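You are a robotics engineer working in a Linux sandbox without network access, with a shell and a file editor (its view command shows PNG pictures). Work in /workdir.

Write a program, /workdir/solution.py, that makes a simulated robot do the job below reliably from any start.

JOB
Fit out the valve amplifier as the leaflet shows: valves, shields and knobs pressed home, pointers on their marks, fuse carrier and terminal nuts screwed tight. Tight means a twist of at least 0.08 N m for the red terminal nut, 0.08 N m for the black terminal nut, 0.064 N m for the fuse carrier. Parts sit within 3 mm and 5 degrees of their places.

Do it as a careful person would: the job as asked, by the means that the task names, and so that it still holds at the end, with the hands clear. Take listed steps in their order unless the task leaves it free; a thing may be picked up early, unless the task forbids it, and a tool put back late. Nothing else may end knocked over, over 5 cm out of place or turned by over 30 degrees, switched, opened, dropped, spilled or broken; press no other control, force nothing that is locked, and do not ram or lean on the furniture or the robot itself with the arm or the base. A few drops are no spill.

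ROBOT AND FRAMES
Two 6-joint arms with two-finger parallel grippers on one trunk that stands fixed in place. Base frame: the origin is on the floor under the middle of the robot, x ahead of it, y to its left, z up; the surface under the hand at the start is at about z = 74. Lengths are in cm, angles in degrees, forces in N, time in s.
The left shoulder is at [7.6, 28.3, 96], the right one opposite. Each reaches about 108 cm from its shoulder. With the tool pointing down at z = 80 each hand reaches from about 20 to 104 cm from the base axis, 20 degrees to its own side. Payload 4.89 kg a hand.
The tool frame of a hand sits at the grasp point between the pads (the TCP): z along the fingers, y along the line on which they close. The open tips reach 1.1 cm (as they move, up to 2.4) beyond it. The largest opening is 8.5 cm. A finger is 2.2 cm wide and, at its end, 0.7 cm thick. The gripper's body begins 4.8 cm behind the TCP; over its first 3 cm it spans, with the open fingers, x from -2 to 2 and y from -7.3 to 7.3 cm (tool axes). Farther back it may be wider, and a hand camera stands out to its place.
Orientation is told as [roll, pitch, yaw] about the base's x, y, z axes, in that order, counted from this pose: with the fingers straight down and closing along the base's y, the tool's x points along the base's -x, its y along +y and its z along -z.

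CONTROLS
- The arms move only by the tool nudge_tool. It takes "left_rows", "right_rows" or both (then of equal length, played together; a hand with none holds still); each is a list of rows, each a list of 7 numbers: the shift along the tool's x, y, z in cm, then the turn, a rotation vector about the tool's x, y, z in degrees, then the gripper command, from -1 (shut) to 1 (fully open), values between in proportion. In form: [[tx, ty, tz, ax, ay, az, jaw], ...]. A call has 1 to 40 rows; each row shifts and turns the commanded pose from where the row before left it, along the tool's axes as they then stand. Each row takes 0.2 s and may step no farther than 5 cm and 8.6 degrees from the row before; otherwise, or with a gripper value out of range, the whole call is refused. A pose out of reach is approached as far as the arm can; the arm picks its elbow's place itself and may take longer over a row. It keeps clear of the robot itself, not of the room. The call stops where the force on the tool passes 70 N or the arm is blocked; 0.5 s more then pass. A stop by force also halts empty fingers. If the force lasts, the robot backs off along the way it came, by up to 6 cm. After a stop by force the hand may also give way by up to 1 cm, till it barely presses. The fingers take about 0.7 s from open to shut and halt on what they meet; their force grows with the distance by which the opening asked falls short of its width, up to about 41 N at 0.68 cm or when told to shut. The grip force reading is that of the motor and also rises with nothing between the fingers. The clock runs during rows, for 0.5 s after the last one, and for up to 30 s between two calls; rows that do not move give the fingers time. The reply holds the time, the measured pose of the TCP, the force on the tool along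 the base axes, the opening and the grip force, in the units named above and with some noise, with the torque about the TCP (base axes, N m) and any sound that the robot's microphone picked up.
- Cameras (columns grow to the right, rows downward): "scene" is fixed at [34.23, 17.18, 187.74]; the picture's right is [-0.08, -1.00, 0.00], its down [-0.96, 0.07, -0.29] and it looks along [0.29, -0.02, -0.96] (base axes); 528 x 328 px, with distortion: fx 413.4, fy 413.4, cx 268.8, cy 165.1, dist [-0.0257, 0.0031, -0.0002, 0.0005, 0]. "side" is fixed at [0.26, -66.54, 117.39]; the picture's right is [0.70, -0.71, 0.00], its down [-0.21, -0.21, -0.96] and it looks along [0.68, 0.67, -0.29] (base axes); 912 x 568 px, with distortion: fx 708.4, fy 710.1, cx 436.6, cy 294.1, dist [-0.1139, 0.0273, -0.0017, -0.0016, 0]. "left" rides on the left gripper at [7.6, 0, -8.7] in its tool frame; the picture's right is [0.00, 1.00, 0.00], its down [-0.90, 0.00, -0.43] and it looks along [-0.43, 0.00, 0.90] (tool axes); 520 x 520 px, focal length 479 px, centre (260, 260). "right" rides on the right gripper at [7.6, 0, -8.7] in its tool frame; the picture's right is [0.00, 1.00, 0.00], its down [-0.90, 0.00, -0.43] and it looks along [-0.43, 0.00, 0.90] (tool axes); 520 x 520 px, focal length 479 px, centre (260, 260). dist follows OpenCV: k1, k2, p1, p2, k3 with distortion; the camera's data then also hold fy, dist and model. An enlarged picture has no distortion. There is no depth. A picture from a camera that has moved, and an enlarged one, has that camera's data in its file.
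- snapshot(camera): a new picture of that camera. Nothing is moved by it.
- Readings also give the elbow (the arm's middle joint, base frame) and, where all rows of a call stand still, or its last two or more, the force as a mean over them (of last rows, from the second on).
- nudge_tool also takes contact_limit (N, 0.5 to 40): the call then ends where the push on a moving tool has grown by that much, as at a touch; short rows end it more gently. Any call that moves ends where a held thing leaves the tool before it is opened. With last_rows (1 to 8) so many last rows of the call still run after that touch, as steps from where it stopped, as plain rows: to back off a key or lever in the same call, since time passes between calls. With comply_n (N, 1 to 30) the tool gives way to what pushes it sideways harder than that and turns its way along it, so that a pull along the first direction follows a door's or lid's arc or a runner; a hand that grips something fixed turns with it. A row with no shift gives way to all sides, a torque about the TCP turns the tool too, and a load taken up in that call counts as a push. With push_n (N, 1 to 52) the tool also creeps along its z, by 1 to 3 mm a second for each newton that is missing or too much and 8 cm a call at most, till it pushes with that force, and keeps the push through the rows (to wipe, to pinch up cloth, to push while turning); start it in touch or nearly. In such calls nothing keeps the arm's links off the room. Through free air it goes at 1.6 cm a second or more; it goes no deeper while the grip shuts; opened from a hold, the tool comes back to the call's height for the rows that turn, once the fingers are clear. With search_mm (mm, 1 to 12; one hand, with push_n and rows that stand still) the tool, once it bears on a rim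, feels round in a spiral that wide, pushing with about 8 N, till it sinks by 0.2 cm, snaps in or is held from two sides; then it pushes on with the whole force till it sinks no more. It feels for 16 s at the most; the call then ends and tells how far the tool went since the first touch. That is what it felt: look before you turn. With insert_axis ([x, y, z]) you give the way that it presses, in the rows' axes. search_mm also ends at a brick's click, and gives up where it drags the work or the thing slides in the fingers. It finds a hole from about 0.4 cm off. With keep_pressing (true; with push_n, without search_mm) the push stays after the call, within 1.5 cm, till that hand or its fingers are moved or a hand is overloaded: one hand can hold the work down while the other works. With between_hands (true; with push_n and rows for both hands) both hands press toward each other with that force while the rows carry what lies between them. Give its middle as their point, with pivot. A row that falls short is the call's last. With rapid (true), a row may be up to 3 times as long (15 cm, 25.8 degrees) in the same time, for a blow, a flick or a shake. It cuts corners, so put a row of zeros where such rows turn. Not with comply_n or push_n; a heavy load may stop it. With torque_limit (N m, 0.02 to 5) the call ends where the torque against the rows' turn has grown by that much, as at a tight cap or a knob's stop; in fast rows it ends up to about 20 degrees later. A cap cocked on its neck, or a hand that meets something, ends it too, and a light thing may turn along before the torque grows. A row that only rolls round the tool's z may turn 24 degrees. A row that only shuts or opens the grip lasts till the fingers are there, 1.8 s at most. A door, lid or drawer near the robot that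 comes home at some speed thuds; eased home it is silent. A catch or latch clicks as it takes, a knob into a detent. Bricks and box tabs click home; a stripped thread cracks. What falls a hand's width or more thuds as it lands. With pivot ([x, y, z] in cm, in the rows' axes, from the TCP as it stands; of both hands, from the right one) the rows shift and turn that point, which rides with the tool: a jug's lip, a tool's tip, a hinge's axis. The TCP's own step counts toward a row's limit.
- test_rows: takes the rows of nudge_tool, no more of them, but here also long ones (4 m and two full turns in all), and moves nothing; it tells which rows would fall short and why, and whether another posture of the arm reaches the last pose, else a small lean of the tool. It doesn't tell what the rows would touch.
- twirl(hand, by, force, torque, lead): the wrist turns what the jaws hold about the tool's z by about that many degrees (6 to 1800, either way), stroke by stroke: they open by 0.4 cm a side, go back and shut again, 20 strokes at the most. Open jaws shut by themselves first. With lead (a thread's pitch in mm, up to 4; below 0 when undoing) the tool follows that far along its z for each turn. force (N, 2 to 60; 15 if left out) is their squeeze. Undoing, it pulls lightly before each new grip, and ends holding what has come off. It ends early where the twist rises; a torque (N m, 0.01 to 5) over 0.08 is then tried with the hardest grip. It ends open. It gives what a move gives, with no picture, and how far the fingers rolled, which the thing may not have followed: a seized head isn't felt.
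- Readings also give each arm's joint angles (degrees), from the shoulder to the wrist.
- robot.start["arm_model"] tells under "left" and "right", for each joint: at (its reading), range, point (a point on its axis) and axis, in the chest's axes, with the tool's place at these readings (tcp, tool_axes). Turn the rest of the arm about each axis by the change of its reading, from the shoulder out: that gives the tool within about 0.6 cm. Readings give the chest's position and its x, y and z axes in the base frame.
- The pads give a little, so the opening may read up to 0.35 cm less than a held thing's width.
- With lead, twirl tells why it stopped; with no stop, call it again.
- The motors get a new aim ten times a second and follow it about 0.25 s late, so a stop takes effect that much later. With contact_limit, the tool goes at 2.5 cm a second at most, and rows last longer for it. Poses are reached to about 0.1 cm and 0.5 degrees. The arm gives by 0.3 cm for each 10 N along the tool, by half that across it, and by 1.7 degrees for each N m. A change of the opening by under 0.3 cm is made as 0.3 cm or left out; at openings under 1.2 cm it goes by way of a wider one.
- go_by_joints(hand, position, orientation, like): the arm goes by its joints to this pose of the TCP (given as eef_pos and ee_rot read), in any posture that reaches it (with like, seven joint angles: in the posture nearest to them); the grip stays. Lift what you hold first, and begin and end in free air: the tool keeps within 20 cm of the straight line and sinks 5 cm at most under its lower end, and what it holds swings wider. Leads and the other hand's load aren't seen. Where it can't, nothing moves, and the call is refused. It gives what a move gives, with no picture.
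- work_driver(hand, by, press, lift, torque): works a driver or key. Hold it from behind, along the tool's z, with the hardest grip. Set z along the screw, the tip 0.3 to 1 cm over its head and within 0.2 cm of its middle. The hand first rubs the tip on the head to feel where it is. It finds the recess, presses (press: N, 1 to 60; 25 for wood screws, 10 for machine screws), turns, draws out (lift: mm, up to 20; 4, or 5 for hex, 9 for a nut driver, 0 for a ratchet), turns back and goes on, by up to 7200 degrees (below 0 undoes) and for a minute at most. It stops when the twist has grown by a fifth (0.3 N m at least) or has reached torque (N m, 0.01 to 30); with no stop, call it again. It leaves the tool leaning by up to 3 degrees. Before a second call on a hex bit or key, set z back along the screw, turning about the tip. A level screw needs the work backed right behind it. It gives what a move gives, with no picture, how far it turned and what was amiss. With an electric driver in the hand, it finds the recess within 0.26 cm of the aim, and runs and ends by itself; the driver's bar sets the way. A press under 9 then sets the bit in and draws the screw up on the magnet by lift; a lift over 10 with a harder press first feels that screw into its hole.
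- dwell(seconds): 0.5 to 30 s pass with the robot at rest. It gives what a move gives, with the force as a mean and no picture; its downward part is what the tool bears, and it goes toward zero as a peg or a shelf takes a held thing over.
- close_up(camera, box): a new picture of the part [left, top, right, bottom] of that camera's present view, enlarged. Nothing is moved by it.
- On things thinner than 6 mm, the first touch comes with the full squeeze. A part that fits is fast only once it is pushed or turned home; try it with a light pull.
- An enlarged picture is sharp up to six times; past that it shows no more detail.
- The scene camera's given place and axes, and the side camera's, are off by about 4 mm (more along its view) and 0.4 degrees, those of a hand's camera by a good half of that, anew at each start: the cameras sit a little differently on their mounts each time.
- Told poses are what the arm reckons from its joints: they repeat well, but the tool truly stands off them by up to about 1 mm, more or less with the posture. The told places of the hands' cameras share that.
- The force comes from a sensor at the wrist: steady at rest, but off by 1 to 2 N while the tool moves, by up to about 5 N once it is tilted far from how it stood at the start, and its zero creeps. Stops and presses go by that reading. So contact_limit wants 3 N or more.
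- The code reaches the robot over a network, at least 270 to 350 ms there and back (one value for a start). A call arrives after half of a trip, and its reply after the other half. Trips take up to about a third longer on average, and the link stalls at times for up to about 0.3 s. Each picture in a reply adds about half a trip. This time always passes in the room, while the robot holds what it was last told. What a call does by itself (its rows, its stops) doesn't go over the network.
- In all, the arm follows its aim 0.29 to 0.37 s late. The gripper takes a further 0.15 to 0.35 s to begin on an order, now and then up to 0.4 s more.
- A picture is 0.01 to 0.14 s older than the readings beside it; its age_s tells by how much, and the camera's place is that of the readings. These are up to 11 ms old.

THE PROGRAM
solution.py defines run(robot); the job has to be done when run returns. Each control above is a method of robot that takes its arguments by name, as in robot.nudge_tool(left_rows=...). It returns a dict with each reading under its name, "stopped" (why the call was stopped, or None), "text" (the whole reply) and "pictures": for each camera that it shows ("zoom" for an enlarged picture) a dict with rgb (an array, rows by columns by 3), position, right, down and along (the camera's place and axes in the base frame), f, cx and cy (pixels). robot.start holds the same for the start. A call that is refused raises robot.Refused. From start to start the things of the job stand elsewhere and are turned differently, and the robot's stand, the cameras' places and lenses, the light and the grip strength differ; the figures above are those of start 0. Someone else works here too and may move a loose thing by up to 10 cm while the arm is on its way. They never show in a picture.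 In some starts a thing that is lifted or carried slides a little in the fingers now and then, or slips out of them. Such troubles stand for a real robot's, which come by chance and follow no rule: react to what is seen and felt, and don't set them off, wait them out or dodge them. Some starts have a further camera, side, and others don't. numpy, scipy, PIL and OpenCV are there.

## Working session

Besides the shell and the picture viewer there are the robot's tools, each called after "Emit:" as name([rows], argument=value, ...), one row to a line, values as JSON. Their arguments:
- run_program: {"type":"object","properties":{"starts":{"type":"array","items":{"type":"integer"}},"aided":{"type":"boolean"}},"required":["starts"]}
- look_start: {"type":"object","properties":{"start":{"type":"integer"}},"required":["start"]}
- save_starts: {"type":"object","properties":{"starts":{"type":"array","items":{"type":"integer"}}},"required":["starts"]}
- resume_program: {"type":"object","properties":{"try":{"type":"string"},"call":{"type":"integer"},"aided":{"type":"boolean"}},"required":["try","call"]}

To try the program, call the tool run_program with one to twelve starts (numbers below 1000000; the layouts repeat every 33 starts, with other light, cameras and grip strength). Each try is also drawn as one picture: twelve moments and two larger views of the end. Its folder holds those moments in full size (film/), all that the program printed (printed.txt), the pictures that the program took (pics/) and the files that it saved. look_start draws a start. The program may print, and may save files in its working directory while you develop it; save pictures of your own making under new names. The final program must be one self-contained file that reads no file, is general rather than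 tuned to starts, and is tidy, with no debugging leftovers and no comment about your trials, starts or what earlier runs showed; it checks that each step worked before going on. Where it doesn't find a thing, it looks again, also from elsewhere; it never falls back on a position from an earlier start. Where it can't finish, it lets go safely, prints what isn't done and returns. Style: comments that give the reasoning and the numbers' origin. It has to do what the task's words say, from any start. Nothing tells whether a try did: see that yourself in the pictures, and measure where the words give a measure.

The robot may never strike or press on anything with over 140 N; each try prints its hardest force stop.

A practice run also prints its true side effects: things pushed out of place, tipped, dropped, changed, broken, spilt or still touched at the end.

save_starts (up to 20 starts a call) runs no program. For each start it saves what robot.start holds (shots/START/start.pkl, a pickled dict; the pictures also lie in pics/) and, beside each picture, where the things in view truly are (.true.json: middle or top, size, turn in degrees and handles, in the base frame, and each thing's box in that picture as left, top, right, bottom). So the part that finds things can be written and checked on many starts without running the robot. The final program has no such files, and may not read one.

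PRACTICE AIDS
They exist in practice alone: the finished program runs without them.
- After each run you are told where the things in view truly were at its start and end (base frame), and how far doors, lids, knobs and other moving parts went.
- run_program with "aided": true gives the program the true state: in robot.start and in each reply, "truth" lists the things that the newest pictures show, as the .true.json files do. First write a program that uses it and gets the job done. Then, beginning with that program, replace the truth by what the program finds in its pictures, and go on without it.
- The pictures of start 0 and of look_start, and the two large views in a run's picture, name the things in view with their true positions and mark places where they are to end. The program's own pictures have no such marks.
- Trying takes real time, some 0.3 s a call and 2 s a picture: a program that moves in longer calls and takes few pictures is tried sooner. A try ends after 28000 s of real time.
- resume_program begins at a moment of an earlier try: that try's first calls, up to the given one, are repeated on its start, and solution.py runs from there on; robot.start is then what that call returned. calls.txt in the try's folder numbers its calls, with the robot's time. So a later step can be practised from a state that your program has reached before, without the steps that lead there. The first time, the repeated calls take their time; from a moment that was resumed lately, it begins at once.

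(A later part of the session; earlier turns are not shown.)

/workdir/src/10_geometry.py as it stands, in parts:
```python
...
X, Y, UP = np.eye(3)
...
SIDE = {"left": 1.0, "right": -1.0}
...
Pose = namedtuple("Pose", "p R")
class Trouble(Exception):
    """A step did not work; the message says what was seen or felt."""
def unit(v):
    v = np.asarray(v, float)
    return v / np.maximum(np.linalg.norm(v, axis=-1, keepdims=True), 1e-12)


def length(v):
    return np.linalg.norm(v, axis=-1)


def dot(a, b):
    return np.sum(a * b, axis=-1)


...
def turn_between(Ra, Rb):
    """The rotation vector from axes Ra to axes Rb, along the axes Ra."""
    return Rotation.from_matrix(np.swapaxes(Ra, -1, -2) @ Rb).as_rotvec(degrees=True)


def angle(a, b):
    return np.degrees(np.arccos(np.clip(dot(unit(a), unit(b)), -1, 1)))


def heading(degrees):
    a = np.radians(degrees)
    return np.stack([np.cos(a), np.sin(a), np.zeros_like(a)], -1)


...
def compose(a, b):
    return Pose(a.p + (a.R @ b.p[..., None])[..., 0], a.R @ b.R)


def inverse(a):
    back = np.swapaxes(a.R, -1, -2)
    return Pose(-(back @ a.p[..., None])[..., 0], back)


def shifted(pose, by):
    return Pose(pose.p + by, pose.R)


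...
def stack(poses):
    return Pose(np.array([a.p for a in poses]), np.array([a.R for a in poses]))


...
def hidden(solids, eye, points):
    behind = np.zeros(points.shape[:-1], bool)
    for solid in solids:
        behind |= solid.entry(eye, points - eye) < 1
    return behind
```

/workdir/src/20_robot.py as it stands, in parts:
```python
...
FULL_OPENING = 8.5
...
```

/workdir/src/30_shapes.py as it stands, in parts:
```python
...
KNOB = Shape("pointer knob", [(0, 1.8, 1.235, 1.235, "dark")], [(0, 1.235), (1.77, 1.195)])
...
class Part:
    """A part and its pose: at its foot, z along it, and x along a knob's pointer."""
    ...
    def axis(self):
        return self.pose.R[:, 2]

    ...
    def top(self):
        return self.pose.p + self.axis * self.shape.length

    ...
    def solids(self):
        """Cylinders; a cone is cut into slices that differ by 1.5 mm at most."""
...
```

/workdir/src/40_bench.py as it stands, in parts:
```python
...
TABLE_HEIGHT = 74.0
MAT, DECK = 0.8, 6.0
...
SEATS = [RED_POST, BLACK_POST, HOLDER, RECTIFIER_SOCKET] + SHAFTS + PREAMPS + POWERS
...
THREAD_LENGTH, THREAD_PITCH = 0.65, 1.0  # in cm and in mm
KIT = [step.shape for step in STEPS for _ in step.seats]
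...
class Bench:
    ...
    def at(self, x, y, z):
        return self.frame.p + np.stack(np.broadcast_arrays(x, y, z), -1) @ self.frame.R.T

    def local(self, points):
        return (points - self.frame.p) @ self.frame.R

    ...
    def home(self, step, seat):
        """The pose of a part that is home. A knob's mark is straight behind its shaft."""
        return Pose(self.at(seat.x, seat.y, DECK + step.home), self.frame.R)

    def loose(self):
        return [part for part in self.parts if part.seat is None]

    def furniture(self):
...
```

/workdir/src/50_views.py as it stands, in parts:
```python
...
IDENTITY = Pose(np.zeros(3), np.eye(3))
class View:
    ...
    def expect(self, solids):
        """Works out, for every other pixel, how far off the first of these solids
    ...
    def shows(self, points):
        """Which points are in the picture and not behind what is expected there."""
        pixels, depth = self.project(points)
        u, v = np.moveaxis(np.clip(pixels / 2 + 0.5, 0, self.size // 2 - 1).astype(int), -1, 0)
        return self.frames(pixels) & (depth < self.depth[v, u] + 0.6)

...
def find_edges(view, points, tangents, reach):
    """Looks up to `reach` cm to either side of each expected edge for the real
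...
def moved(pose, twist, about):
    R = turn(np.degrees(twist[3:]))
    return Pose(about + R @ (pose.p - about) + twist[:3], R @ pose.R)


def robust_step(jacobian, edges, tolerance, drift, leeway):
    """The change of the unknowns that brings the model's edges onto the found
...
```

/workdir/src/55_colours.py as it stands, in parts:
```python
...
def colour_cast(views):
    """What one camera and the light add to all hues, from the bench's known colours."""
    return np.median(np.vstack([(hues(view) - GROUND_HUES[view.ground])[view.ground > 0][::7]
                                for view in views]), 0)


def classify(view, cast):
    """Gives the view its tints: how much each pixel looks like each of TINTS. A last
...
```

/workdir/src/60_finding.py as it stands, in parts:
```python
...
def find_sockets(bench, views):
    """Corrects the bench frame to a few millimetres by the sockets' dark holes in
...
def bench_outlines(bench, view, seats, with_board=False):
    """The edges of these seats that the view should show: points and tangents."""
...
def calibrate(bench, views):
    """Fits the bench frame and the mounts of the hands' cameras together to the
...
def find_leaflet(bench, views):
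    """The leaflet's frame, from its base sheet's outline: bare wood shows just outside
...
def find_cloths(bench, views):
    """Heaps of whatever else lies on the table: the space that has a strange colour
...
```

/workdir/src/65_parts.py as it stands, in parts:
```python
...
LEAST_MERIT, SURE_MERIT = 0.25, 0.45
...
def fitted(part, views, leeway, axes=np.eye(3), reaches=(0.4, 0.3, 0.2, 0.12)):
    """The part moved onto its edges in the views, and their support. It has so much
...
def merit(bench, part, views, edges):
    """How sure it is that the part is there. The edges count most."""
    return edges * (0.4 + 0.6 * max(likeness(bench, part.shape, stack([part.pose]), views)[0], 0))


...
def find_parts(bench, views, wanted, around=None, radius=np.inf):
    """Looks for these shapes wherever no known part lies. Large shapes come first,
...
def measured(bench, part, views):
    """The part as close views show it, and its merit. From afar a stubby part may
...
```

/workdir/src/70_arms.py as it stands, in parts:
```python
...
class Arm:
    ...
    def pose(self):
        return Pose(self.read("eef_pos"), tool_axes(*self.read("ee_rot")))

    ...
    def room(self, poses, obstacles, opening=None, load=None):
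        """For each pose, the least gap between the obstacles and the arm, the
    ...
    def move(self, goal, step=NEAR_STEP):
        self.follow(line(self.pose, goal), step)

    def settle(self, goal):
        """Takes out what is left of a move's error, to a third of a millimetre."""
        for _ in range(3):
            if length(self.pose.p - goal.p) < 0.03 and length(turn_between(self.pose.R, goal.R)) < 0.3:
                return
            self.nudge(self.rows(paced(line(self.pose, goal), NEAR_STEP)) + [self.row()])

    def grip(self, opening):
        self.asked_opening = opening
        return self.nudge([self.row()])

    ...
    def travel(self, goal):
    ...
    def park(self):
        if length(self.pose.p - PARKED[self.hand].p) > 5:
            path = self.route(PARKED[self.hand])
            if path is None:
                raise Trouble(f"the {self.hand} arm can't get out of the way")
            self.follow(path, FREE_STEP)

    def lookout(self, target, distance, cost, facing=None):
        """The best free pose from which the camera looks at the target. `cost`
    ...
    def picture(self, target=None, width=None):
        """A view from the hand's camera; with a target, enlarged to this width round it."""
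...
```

```bash
cd /workdir; cat > src/80_looking.py <<'E'
# ----------------------------------------------------------------------------
# Looking
# ----------------------------------------------------------------------------

# The left camera's tour; the right one's is its mirror image. Each stop has a target in
# the bench frame, a distance, the camera's lean and the way it leans, and for three views
# of the chassis the way that the picture's foot faces, so that the mount can be told.
TOUR = [((-27, 13, 0), 42, 0, 0, None),
        ((-3, 5, DECK), 27, 25, 180, 0),
        ((-3, 6, DECK), 25, 15, 200, -100),
        ((-3, 8, DECK), 25, 30, 120, 90),
        ((10, 27, 0), 40, 10, 120, None),
        ((13, 41, 0), 42, 12, 150, None),
        ((-3, 44, 0), 42, 0, 0, None),
        ((-25, 38, 0), 42, 0, 0, None),
        ((-9, 24, 0), 40, 20, 180, None)]
# From this near a pixel is under half a millimetre, and the fingertips stay 8 cm off.
CLOSE, WIDE = 21, 38


def leaning(lean, towards):
    return np.cos(np.radians(lean)) * UP + np.sin(np.radians(lean)) * heading(towards)


class Scout:
    """Takes the pictures that tell where things are, and keeps the bench up to date."""

    def __init__(self, bench, arms):
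        self.bench, self.arms = bench, arms
        self.casts = {}

    def arm_for(self, point):
        return self.arms["left" if point[1] > 0 else "right"]

    def prepare(self, view):
        view.expect(self.bench.obstacles(but=self.bench.loose()))
        classify(view, self.casts[view.source])
        return view

    def view(self, arm):
        return self.prepare(arm.picture())

    def look(self, arm, target, distance, cost, facing=None):
        """Moves a camera to look at the target, and takes a picture."""
        arm.other.park()
        arm.travel(arm.lookout(target, distance, cost, facing))
        # Out here the fingers can open again, which they do as the arm moves on.
        arm.asked_opening = FULL_OPENING
        return arm.picture()

    def tour(self):
        views = []
        for arm in self.arms.values():
            side = SIDE[arm.hand]
            for (x, y, z), distance, lean, towards, facing in TOUR:
                target, wish = self.bench.at(x, side * y, z), self.bench.frame.R @ leaning(lean, side * towards)
                views.append(self.look(arm, target, distance, lambda eyes: angle(eyes - target, wish) / 12,
                                       None if facing is None else heading(side * facing)))
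        return views

    def survey(self):
        """Finds the chassis, the cameras' mounts, the leaflet, the cloths and the parts."""
        bench = self.bench
        for _ in range(2):
            views = self.tour()
            find_sockets(bench, views)
            mounts, edges = calibrate(bench, views)
            if edges > 0.55:
                break
        else:
            raise Trouble("the chassis does not show clearly in the hands' pictures")
        for view in views:
            view.expect(bench.furniture()[:-2])
        for hand, arm in self.arms.items():
            arm.mount = compose(arm.mount, IDENTITY) if False else mounts[hand]
            self.casts[hand] = colour_cast([view for view in views if view.source == hand])
        for view in views:
            classify(view, self.casts[view.source])
        leaflet, outline = find_leaflet(bench, views)
        bench.leaflet = leaflet if outline > 0.3 else None
        views = [self.prepare(view) for view in views]
        bench.cloths = find_cloths(bench, views)
        bench.parts += find_parts(bench, views, KIT)

    def views_of(self, point, distance, axis=UP):
        """Pictures of a place, one after the other, each from a new side. Something that
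        lies there along this axis is seen from its two ends first."""
        obstacles = [a for a in self.bench.obstacles() if a.distance(point) > 1]
        used = []

        def cost(eyes):
            rays = unit(eyes - point)
            costs = np.abs(angle(rays, UP) - 36) / 20 + 4 * hidden(obstacles, point, eyes)
            costs += sum(np.maximum(50 - angle(rays, ray), 0) / 12 for ray in used)
            if len(used) < 2 and abs(axis[2]) < 0.5:
                end = -np.sign(dot(used[0], axis)) * dot(rays, axis) if used else np.abs(dot(rays, axis))
                costs += 4 * np.maximum(0.6 - end, 0)
            return costs

        arm = self.arm_for(point)
        while True:
            view = self.prepare(self.look(arm, point, distance, cost))
            used.append(unit(view.camera.p - point))
            yield view

    def examine(self, part):
        """Measures a loose part from close by, with its neighbours. If it is not there
        any more, it is forgotten. Tells whether it is there."""
        views = []
        for view in itertools.islice(self.views_of(part.middle, CLOSE, part.axis), 4):
            views.append(view)
            if len(views) > 1:
                seen, score = measured(self.bench, part, views)
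                if score < LEAST_MERIT or (score > SURE_MERIT and way_up_is_clear(seen, views)):
                    break
        if score < CLOSE_MERIT:
            self.bench.parts.remove(part)
            self.bench.parts += find_parts(self.bench, views, self.bench.missing(), part.middle, 14)
            return False
        part.pose = seen.pose
        for other in self.bench.loose():
            if other is not part and all(view.shows(other.middle) for view in views):
                seen, edges = fitted(other, views, [0.5] * 3 + [0.3] * 3)
                if merit(self.bench, seen, views, edges) > SURE_MERIT:
                    other.pose = seen.pose
        return True

    def search(self, shape, last_seen=None):
        """Looks for what is missing till a part of this shape turns up: round where
        one was last seen, and then all over the table."""
        bench, views = self.bench, []
        if last_seen is not None:
            last_seen = np.append(last_seen[:2], TABLE_HEIGHT + 3)
            views += itertools.islice(self.views_of(last_seen, WIDE), 3)
            bench.parts += find_parts(bench, views, bench.missing(), last_seen, 20)
        if shape in bench.missing():
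            views += map(self.prepare, self.tour())
            # With so many views it also shows which of the other parts have been moved.
            bench.parts = [part for part in bench.parts if part.seat]
            bench.parts += find_parts(bench, views, bench.missing())

    def confirm(self, part, view):
        """The loose part as one more view shows it. It rests where it did, so it can
        only have shifted on the level and turned."""
        points, _, seen = part.shape.edges(part.pose.p, part.axis, view.camera.p)
        if (seen & view.shows(points)).sum() < 0.3 * seen.sum():
            return part
        seen, edges = fitted(part, [view], [0.4, 0.4, 0.02, 0.01, 0.01, 0.2])
        if merit(self.bench, seen, [view], edges) < LEAST_MERIT or length(seen.middle - part.middle) > 0.6:
            raise Trouble(f"the {part.shape.name} is no longer where it was")
        return seen

    def view_of_seat(self, arm, seat):
        """A picture whose camera is put right by the seats in it, this one counting most."""
        view = arm.picture()
        held = [] if arm.held is None else Part(arm.held.shape, compose(view.tool, arm.held.pose)).solids()
        view.expect(self.bench.obstacles(but=SEATS) + held)
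        near = [a for a in SEATS if np.hypot(a.x - seat.x, a.y - seat.y) < 9]
        drift = np.zeros(3)
        for reach in (0.25, 0.15, 0.1):
            outlines = [bench_outlines(self.bench, view, seats) for seats in (near, [seat])]
            found = [find_edges(view, *outline, reach) for outline in outlines if len(outline[0]) > 5]
            if found:
                step = robust_step(-np.vstack([a.normals for a in found]), found, reach / 2, drift, [0.07] * 3)
                view.camera, view.tool = shifted(view.camera, step), shifted(view.tool, step)
                drift += step
        return self.prepare(view)
E
cat > src/85_handling.py <<'E'
# ----------------------------------------------------------------------------
# Handling the parts
# ----------------------------------------------------------------------------

# A held part waits this far above its seat while it is measured.
HOVER = 1.3
# Push fits take 45 N at the most. The pads hold about 30 N along a part.
TOUCH, START_PUSH, GRIP_PUSH, FINGER_PUSH = 4.5, 7, 30, 47
# A part that stands less than this above its home is home.
HOME_TOLERANCE = 0.15


def heard_snap(reply):
    return any("heard" in row and ("snap" in row or "click" in row) for row in reply["text"].splitlines())


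def upright(pose, axis, about):
    """The pose turned the shortest way till its z is this axis."""
    return moved(pose, np.append([0, 0, 0], np.radians(angle(pose.R[:, 2], axis)) * unit(np.cross(pose.R[:, 2], axis))), about)


class Fitter:
    def __init__(self, bench, arms, scout, planner):
        self.bench, self.arms, self.scout, self.planner = bench, arms, scout, planner

    def pick(self, part, plan):
        """Takes the part and lifts it."""
        arm = self.arms[plan.hand]
        arm.other.park()
        arm.asked_opening = plan.opening
        arm.travel(plan.pick.above)
        view = self.scout.view(arm)
        seen = self.scout.confirm(part, view)
        follow = compose(seen.pose, inverse(part.pose))
        tool, above = (arm.aim(view, compose(follow, pose)) for pose in plan.pick)
        part.pose = seen.pose
        arm.settle(above)
        if arm.feel(tool, 0.4):
            # Just short of the goal it is only the ground under the fingertips.
            if length(arm.pose.p - tool.p) > 0.35:
                self.give_up_pick(arm, plan, above, f"the hand met something on its way to the {part.shape.name}")
            arm.move(shifted(arm.pose, 0.3 * UP))
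        arm.grip(0)
        # The opening may read up to 0.35 cm less than the width.
        if not -0.4 < arm.opening - plan.width < 0.25:
            self.give_up_pick(arm, plan, above, f"the fingers shut to {arm.opening:.1f} cm on the {part.shape.name}")
        arm.take(Part(part.shape, compose(inverse(arm.pose), arm.aim(view, part.pose))))
        self.bench.parts.remove(part)
        arm.move(above)

    def give_up_pick(self, arm, plan, above, why):
        self.planner.failed.append(plan.pick.tool)
        arm.grip(plan.opening)
        arm.move(above)
        raise Trouble(why)

    def let_go(self, arm, opening, stop):
        """Opens the hand and takes it away. Gives the part where it was left."""
        part = Part(arm.held.shape, compose(arm.pose, arm.held.pose))
        self.bench.parts.append(part)
        arm.held = None
        arm.grip(opening)
        arm.move(shifted(arm.pose, stop.above.p - stop.tool.p))
        return part

    def put_down(self, arm, stop, opening):
        """Sets the held part down on the table, feeling for it."""
        arm.travel(stop.above)
        if not arm.feel(shifted(stop.tool, 0.6 * UP), 0.4):
            arm.feel(shifted(stop.tool, -0.3 * UP), 0.15)
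        self.let_go(arm, opening, stop)

    def line_up(self, arm, plan, step, seat):
        """Brings the held part over its seat. One picture shows both, so that the errors
        of the camera's place drop out."""
        lift = (DECK + step.rim + HOVER - self.bench.local(plan.goal.p)[2]) * UP
        hover = shifted(plan.goal, lift)
        arm.travel(shifted(plan.put.tool, lift))
        for _ in range(4):
            view = self.scout.view_of_seat(arm, seat)
            arm.held = in_hand(self.bench, arm.held, view)
            now = compose(view.tool, arm.held.pose)
            goal = hover if step.shape is KNOB else Pose(hover.p, upright(now, hover.R[:, 2], now.p).R)
            tool = arm.aim(view, compose(goal, inverse(arm.held.pose)))
            if arm.room(stack([shifted(tool, -HOVER * UP)]), arm.obstacles())[0] < -0.15:
                raise Trouble(f"the {step.shape.name} has slid too far in the fingers")
            arm.settle(tool)
            if length(goal.p - now.p) < 0.45 and length(turn_between(goal.R, now.R)) < 3:
                return
        raise Trouble(f"the {step.shape.name} does not come to rest over the {seat.name}")

    def insert(self, arm, plan, step, seat):
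        """Lowers the lined-up part into its seat. Tells whether it was heard to snap in."""
        start = arm.pose
        depth = HOVER + step.rim - step.home - (THREAD_LENGTH if step.torque else 0)
        arm.feel(shifted(start, -(depth + 0.3) * UP), 0.2 if depth < 4 else 0.3)
        snapped = heard_snap(arm.link.reading)
        if not step.torque or start.p[2] - arm.pose.p[2] < depth - 0.3:
            snapped |= heard_snap(arm.push(START_PUSH if step.torque else GRIP_PUSH, search_mm=4))
        if not snapped and start.p[2] - arm.pose.p[2] < HOVER + 0.3:
            raise Trouble(f"the {step.shape.name} does not find its way into the {seat.name}")
        return snapped

    def press(self, part, step, seat):
        """Presses a part home with the shut fingertips on its top."""
        hand, stop = self.planner.from_above(part, 0, part.shape.length)
        arm = self.arms[hand]
        arm.other.park()
        arm.grip(0)
        arm.travel(stop.above)
        view = self.scout.view_of_seat(arm, seat)
        arm.settle(arm.aim(view, stop.above))
        arm.feel(shifted(arm.pose, stop.tool.p - stop.above.p - 0.5 * UP), 0.3)
        reply = arm.push(FINGER_PUSH)
        arm.move(stop.above)
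        return heard_snap(reply)

    def screw(self, arm, step):
        """Turns what is between the fingers till it is tight."""
        # The whole thread is 6.5 turns; the rest allows for finding its start.
        for _ in range(4):
            reply = arm.twirl(1800, step.torque)
            if "torque" in (reply["stopped"] or ""):
                return
        raise Trouble(f"the {step.shape.name} turns and turns, and does not get tight")

    def regrip(self, part, step, seat):
        """Brings an open hand down round a threaded part that stands on its seat."""
        cap = part.shape.sections[-1]
        hand, stop = self.planner.from_above(part, 2 * cap.r0, cap.s0 + 0.1)
        arm = self.arms[hand]
        arm.other.park()
        arm.grip(2 * cap.r0 + 1.1)
        arm.travel(stop.above)
        view = self.scout.view_of_seat(arm, seat)
        arm.settle(arm.aim(view, stop.above))
        if arm.feel(shifted(arm.pose, stop.tool.p - stop.above.p), 0.4):
            raise Trouble(f"the hand met something on its way to the {part.shape.name}")
        return arm, stop
E
```

```text
(no output)
```

```bash
cd /workdir; grep -n -i -B3 -A1 "^twirl" runs/00[67]_start0/printed.txt | cut -c1-330; grep -n -i "snap" runs/00[67]_start0/printed.txt | cut -c1-250; ls runs/007_start0 runs/006_start0; grep -n twirl runs/00[67]*/calls.txt
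```

```text
runs/006_start0/printed.txt-96-  step 234.2 [79.72, -4.17, 84.88] [0.0, 0.0, 0.0] F [-0.3, 0.1, 0.2] T [-0.01, -0.05, 0.02] w 1.94 40.6 None []
runs/006_start0/printed.txt-97-  step 236.0 [79.73, -4.17, 84.87] [0.0, 0.0, 0.0] F [0.1, -0.1, 2.6] T [0.01, -0.03, 0.02] w 1.94 40.8 None []
runs/006_start0/printed.txt-98-  step 237.7 [79.73, -4.17, 84.87] [0.0, -0.1, 0.0] F [-0.4, 0.4, 6.6] T [0.01, 0.0, 0.02] w 1.94 41.0 None []
runs/006_start0/printed.txt:99:twirl 302.3 [79.8, -3.99, 83.97] [0.0, 0.2, -170.1] F [-0.5, -0.1, 0.8] T [0.01, -0.08, 0.01] w 2.95 0.0 None ['fingers rolled: 1070.0', 'strokes: 7']
runs/006_start0/printed.txt:100:twirl 365.3 [79.81, -3.99, 83.76] [0.1, -0.7, -170.2] F [-0.4, 0.4, 0.1] T [-0.06, -0.07, 0.01] w 2.95 0.0 None ['fingers rolled: 900.0', 'strokes: 6']
runs/006_start0/printed.txt-101-go 373.5 [79.62, -4.12, 92.06] [0.0, 0.2, 0.0] F [-0.3, 0.2, 0.1] T [-0.03, -0.06, -0.01] w 4.03 0.1 None []
--
runs/007_start0/printed.txt-1-go 378.0 [79.81, -3.98, 83.63] [0.4, -0.3, 0.0] F [-0.4, 0.3, -0.3] T [-0.05, -0.05, 0.0] w 4.03 0.1 None []
runs/007_start0/printed.txt:2:twirl 414.9 [79.85, -4.01, 83.52] [0.3, -0.2, 0.5] F [-0.5, 0.5, 0.2] T [-0.07, -0.08, 0.01] w 2.84 0.1 the twist at the wrist rose to the torque asked for ['fingers rolled: 352.0', 'strokes: 5', 'stopped: the twist at the wrist rose to the torque asked for']
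runs/007_start0/printed.txt-3-t: 414.9
runs/006_start0/printed.txt:20:  step 46.5 [66.33, -4.78, 83.09] [0.0, -0.2, 0.0] F [0.8, -3.9, 18.9] T [-0.24, 0.07, 0.02] w 2.48 40.8 None ['heard: snap']
runs/006_start0/printed.txt:46:  step 109.5 [66.19, 6.37, 85.49] [0.6, 0.0, -0.4] F [0.0, 2.6, 9.6] T [0.13, 0.05, 0.01] w 2.09 41.2 None ['heard: snap']
runs/006_start0/printed.txt:75:  step 176.0 [72.26, -8.78, 88.98] [0.0, -0.3, -0.4] F [0.4, 2.1, 13.2] T [0.03, -0.07, 0.02] w 2.88 40.7 None ['heard: snap']
runs/006_start0:
calls.txt
film
film.png
pics
printed.txt
solution.py

runs/007_start0:
calls.txt
film
film.png
pics
printed.txt
solution.py
runs/006_start0/calls.txt:164:164 302.3 s twirl
runs/006_start0/calls.txt:166:166 365.3 s twirl
runs/007_start0/calls.txt:164:164 302.3 s twirl
runs/007_start0/calls.txt:166:166 365.3 s twirl
runs/007_start0/calls.txt:175:175 414.9 s twirl
```

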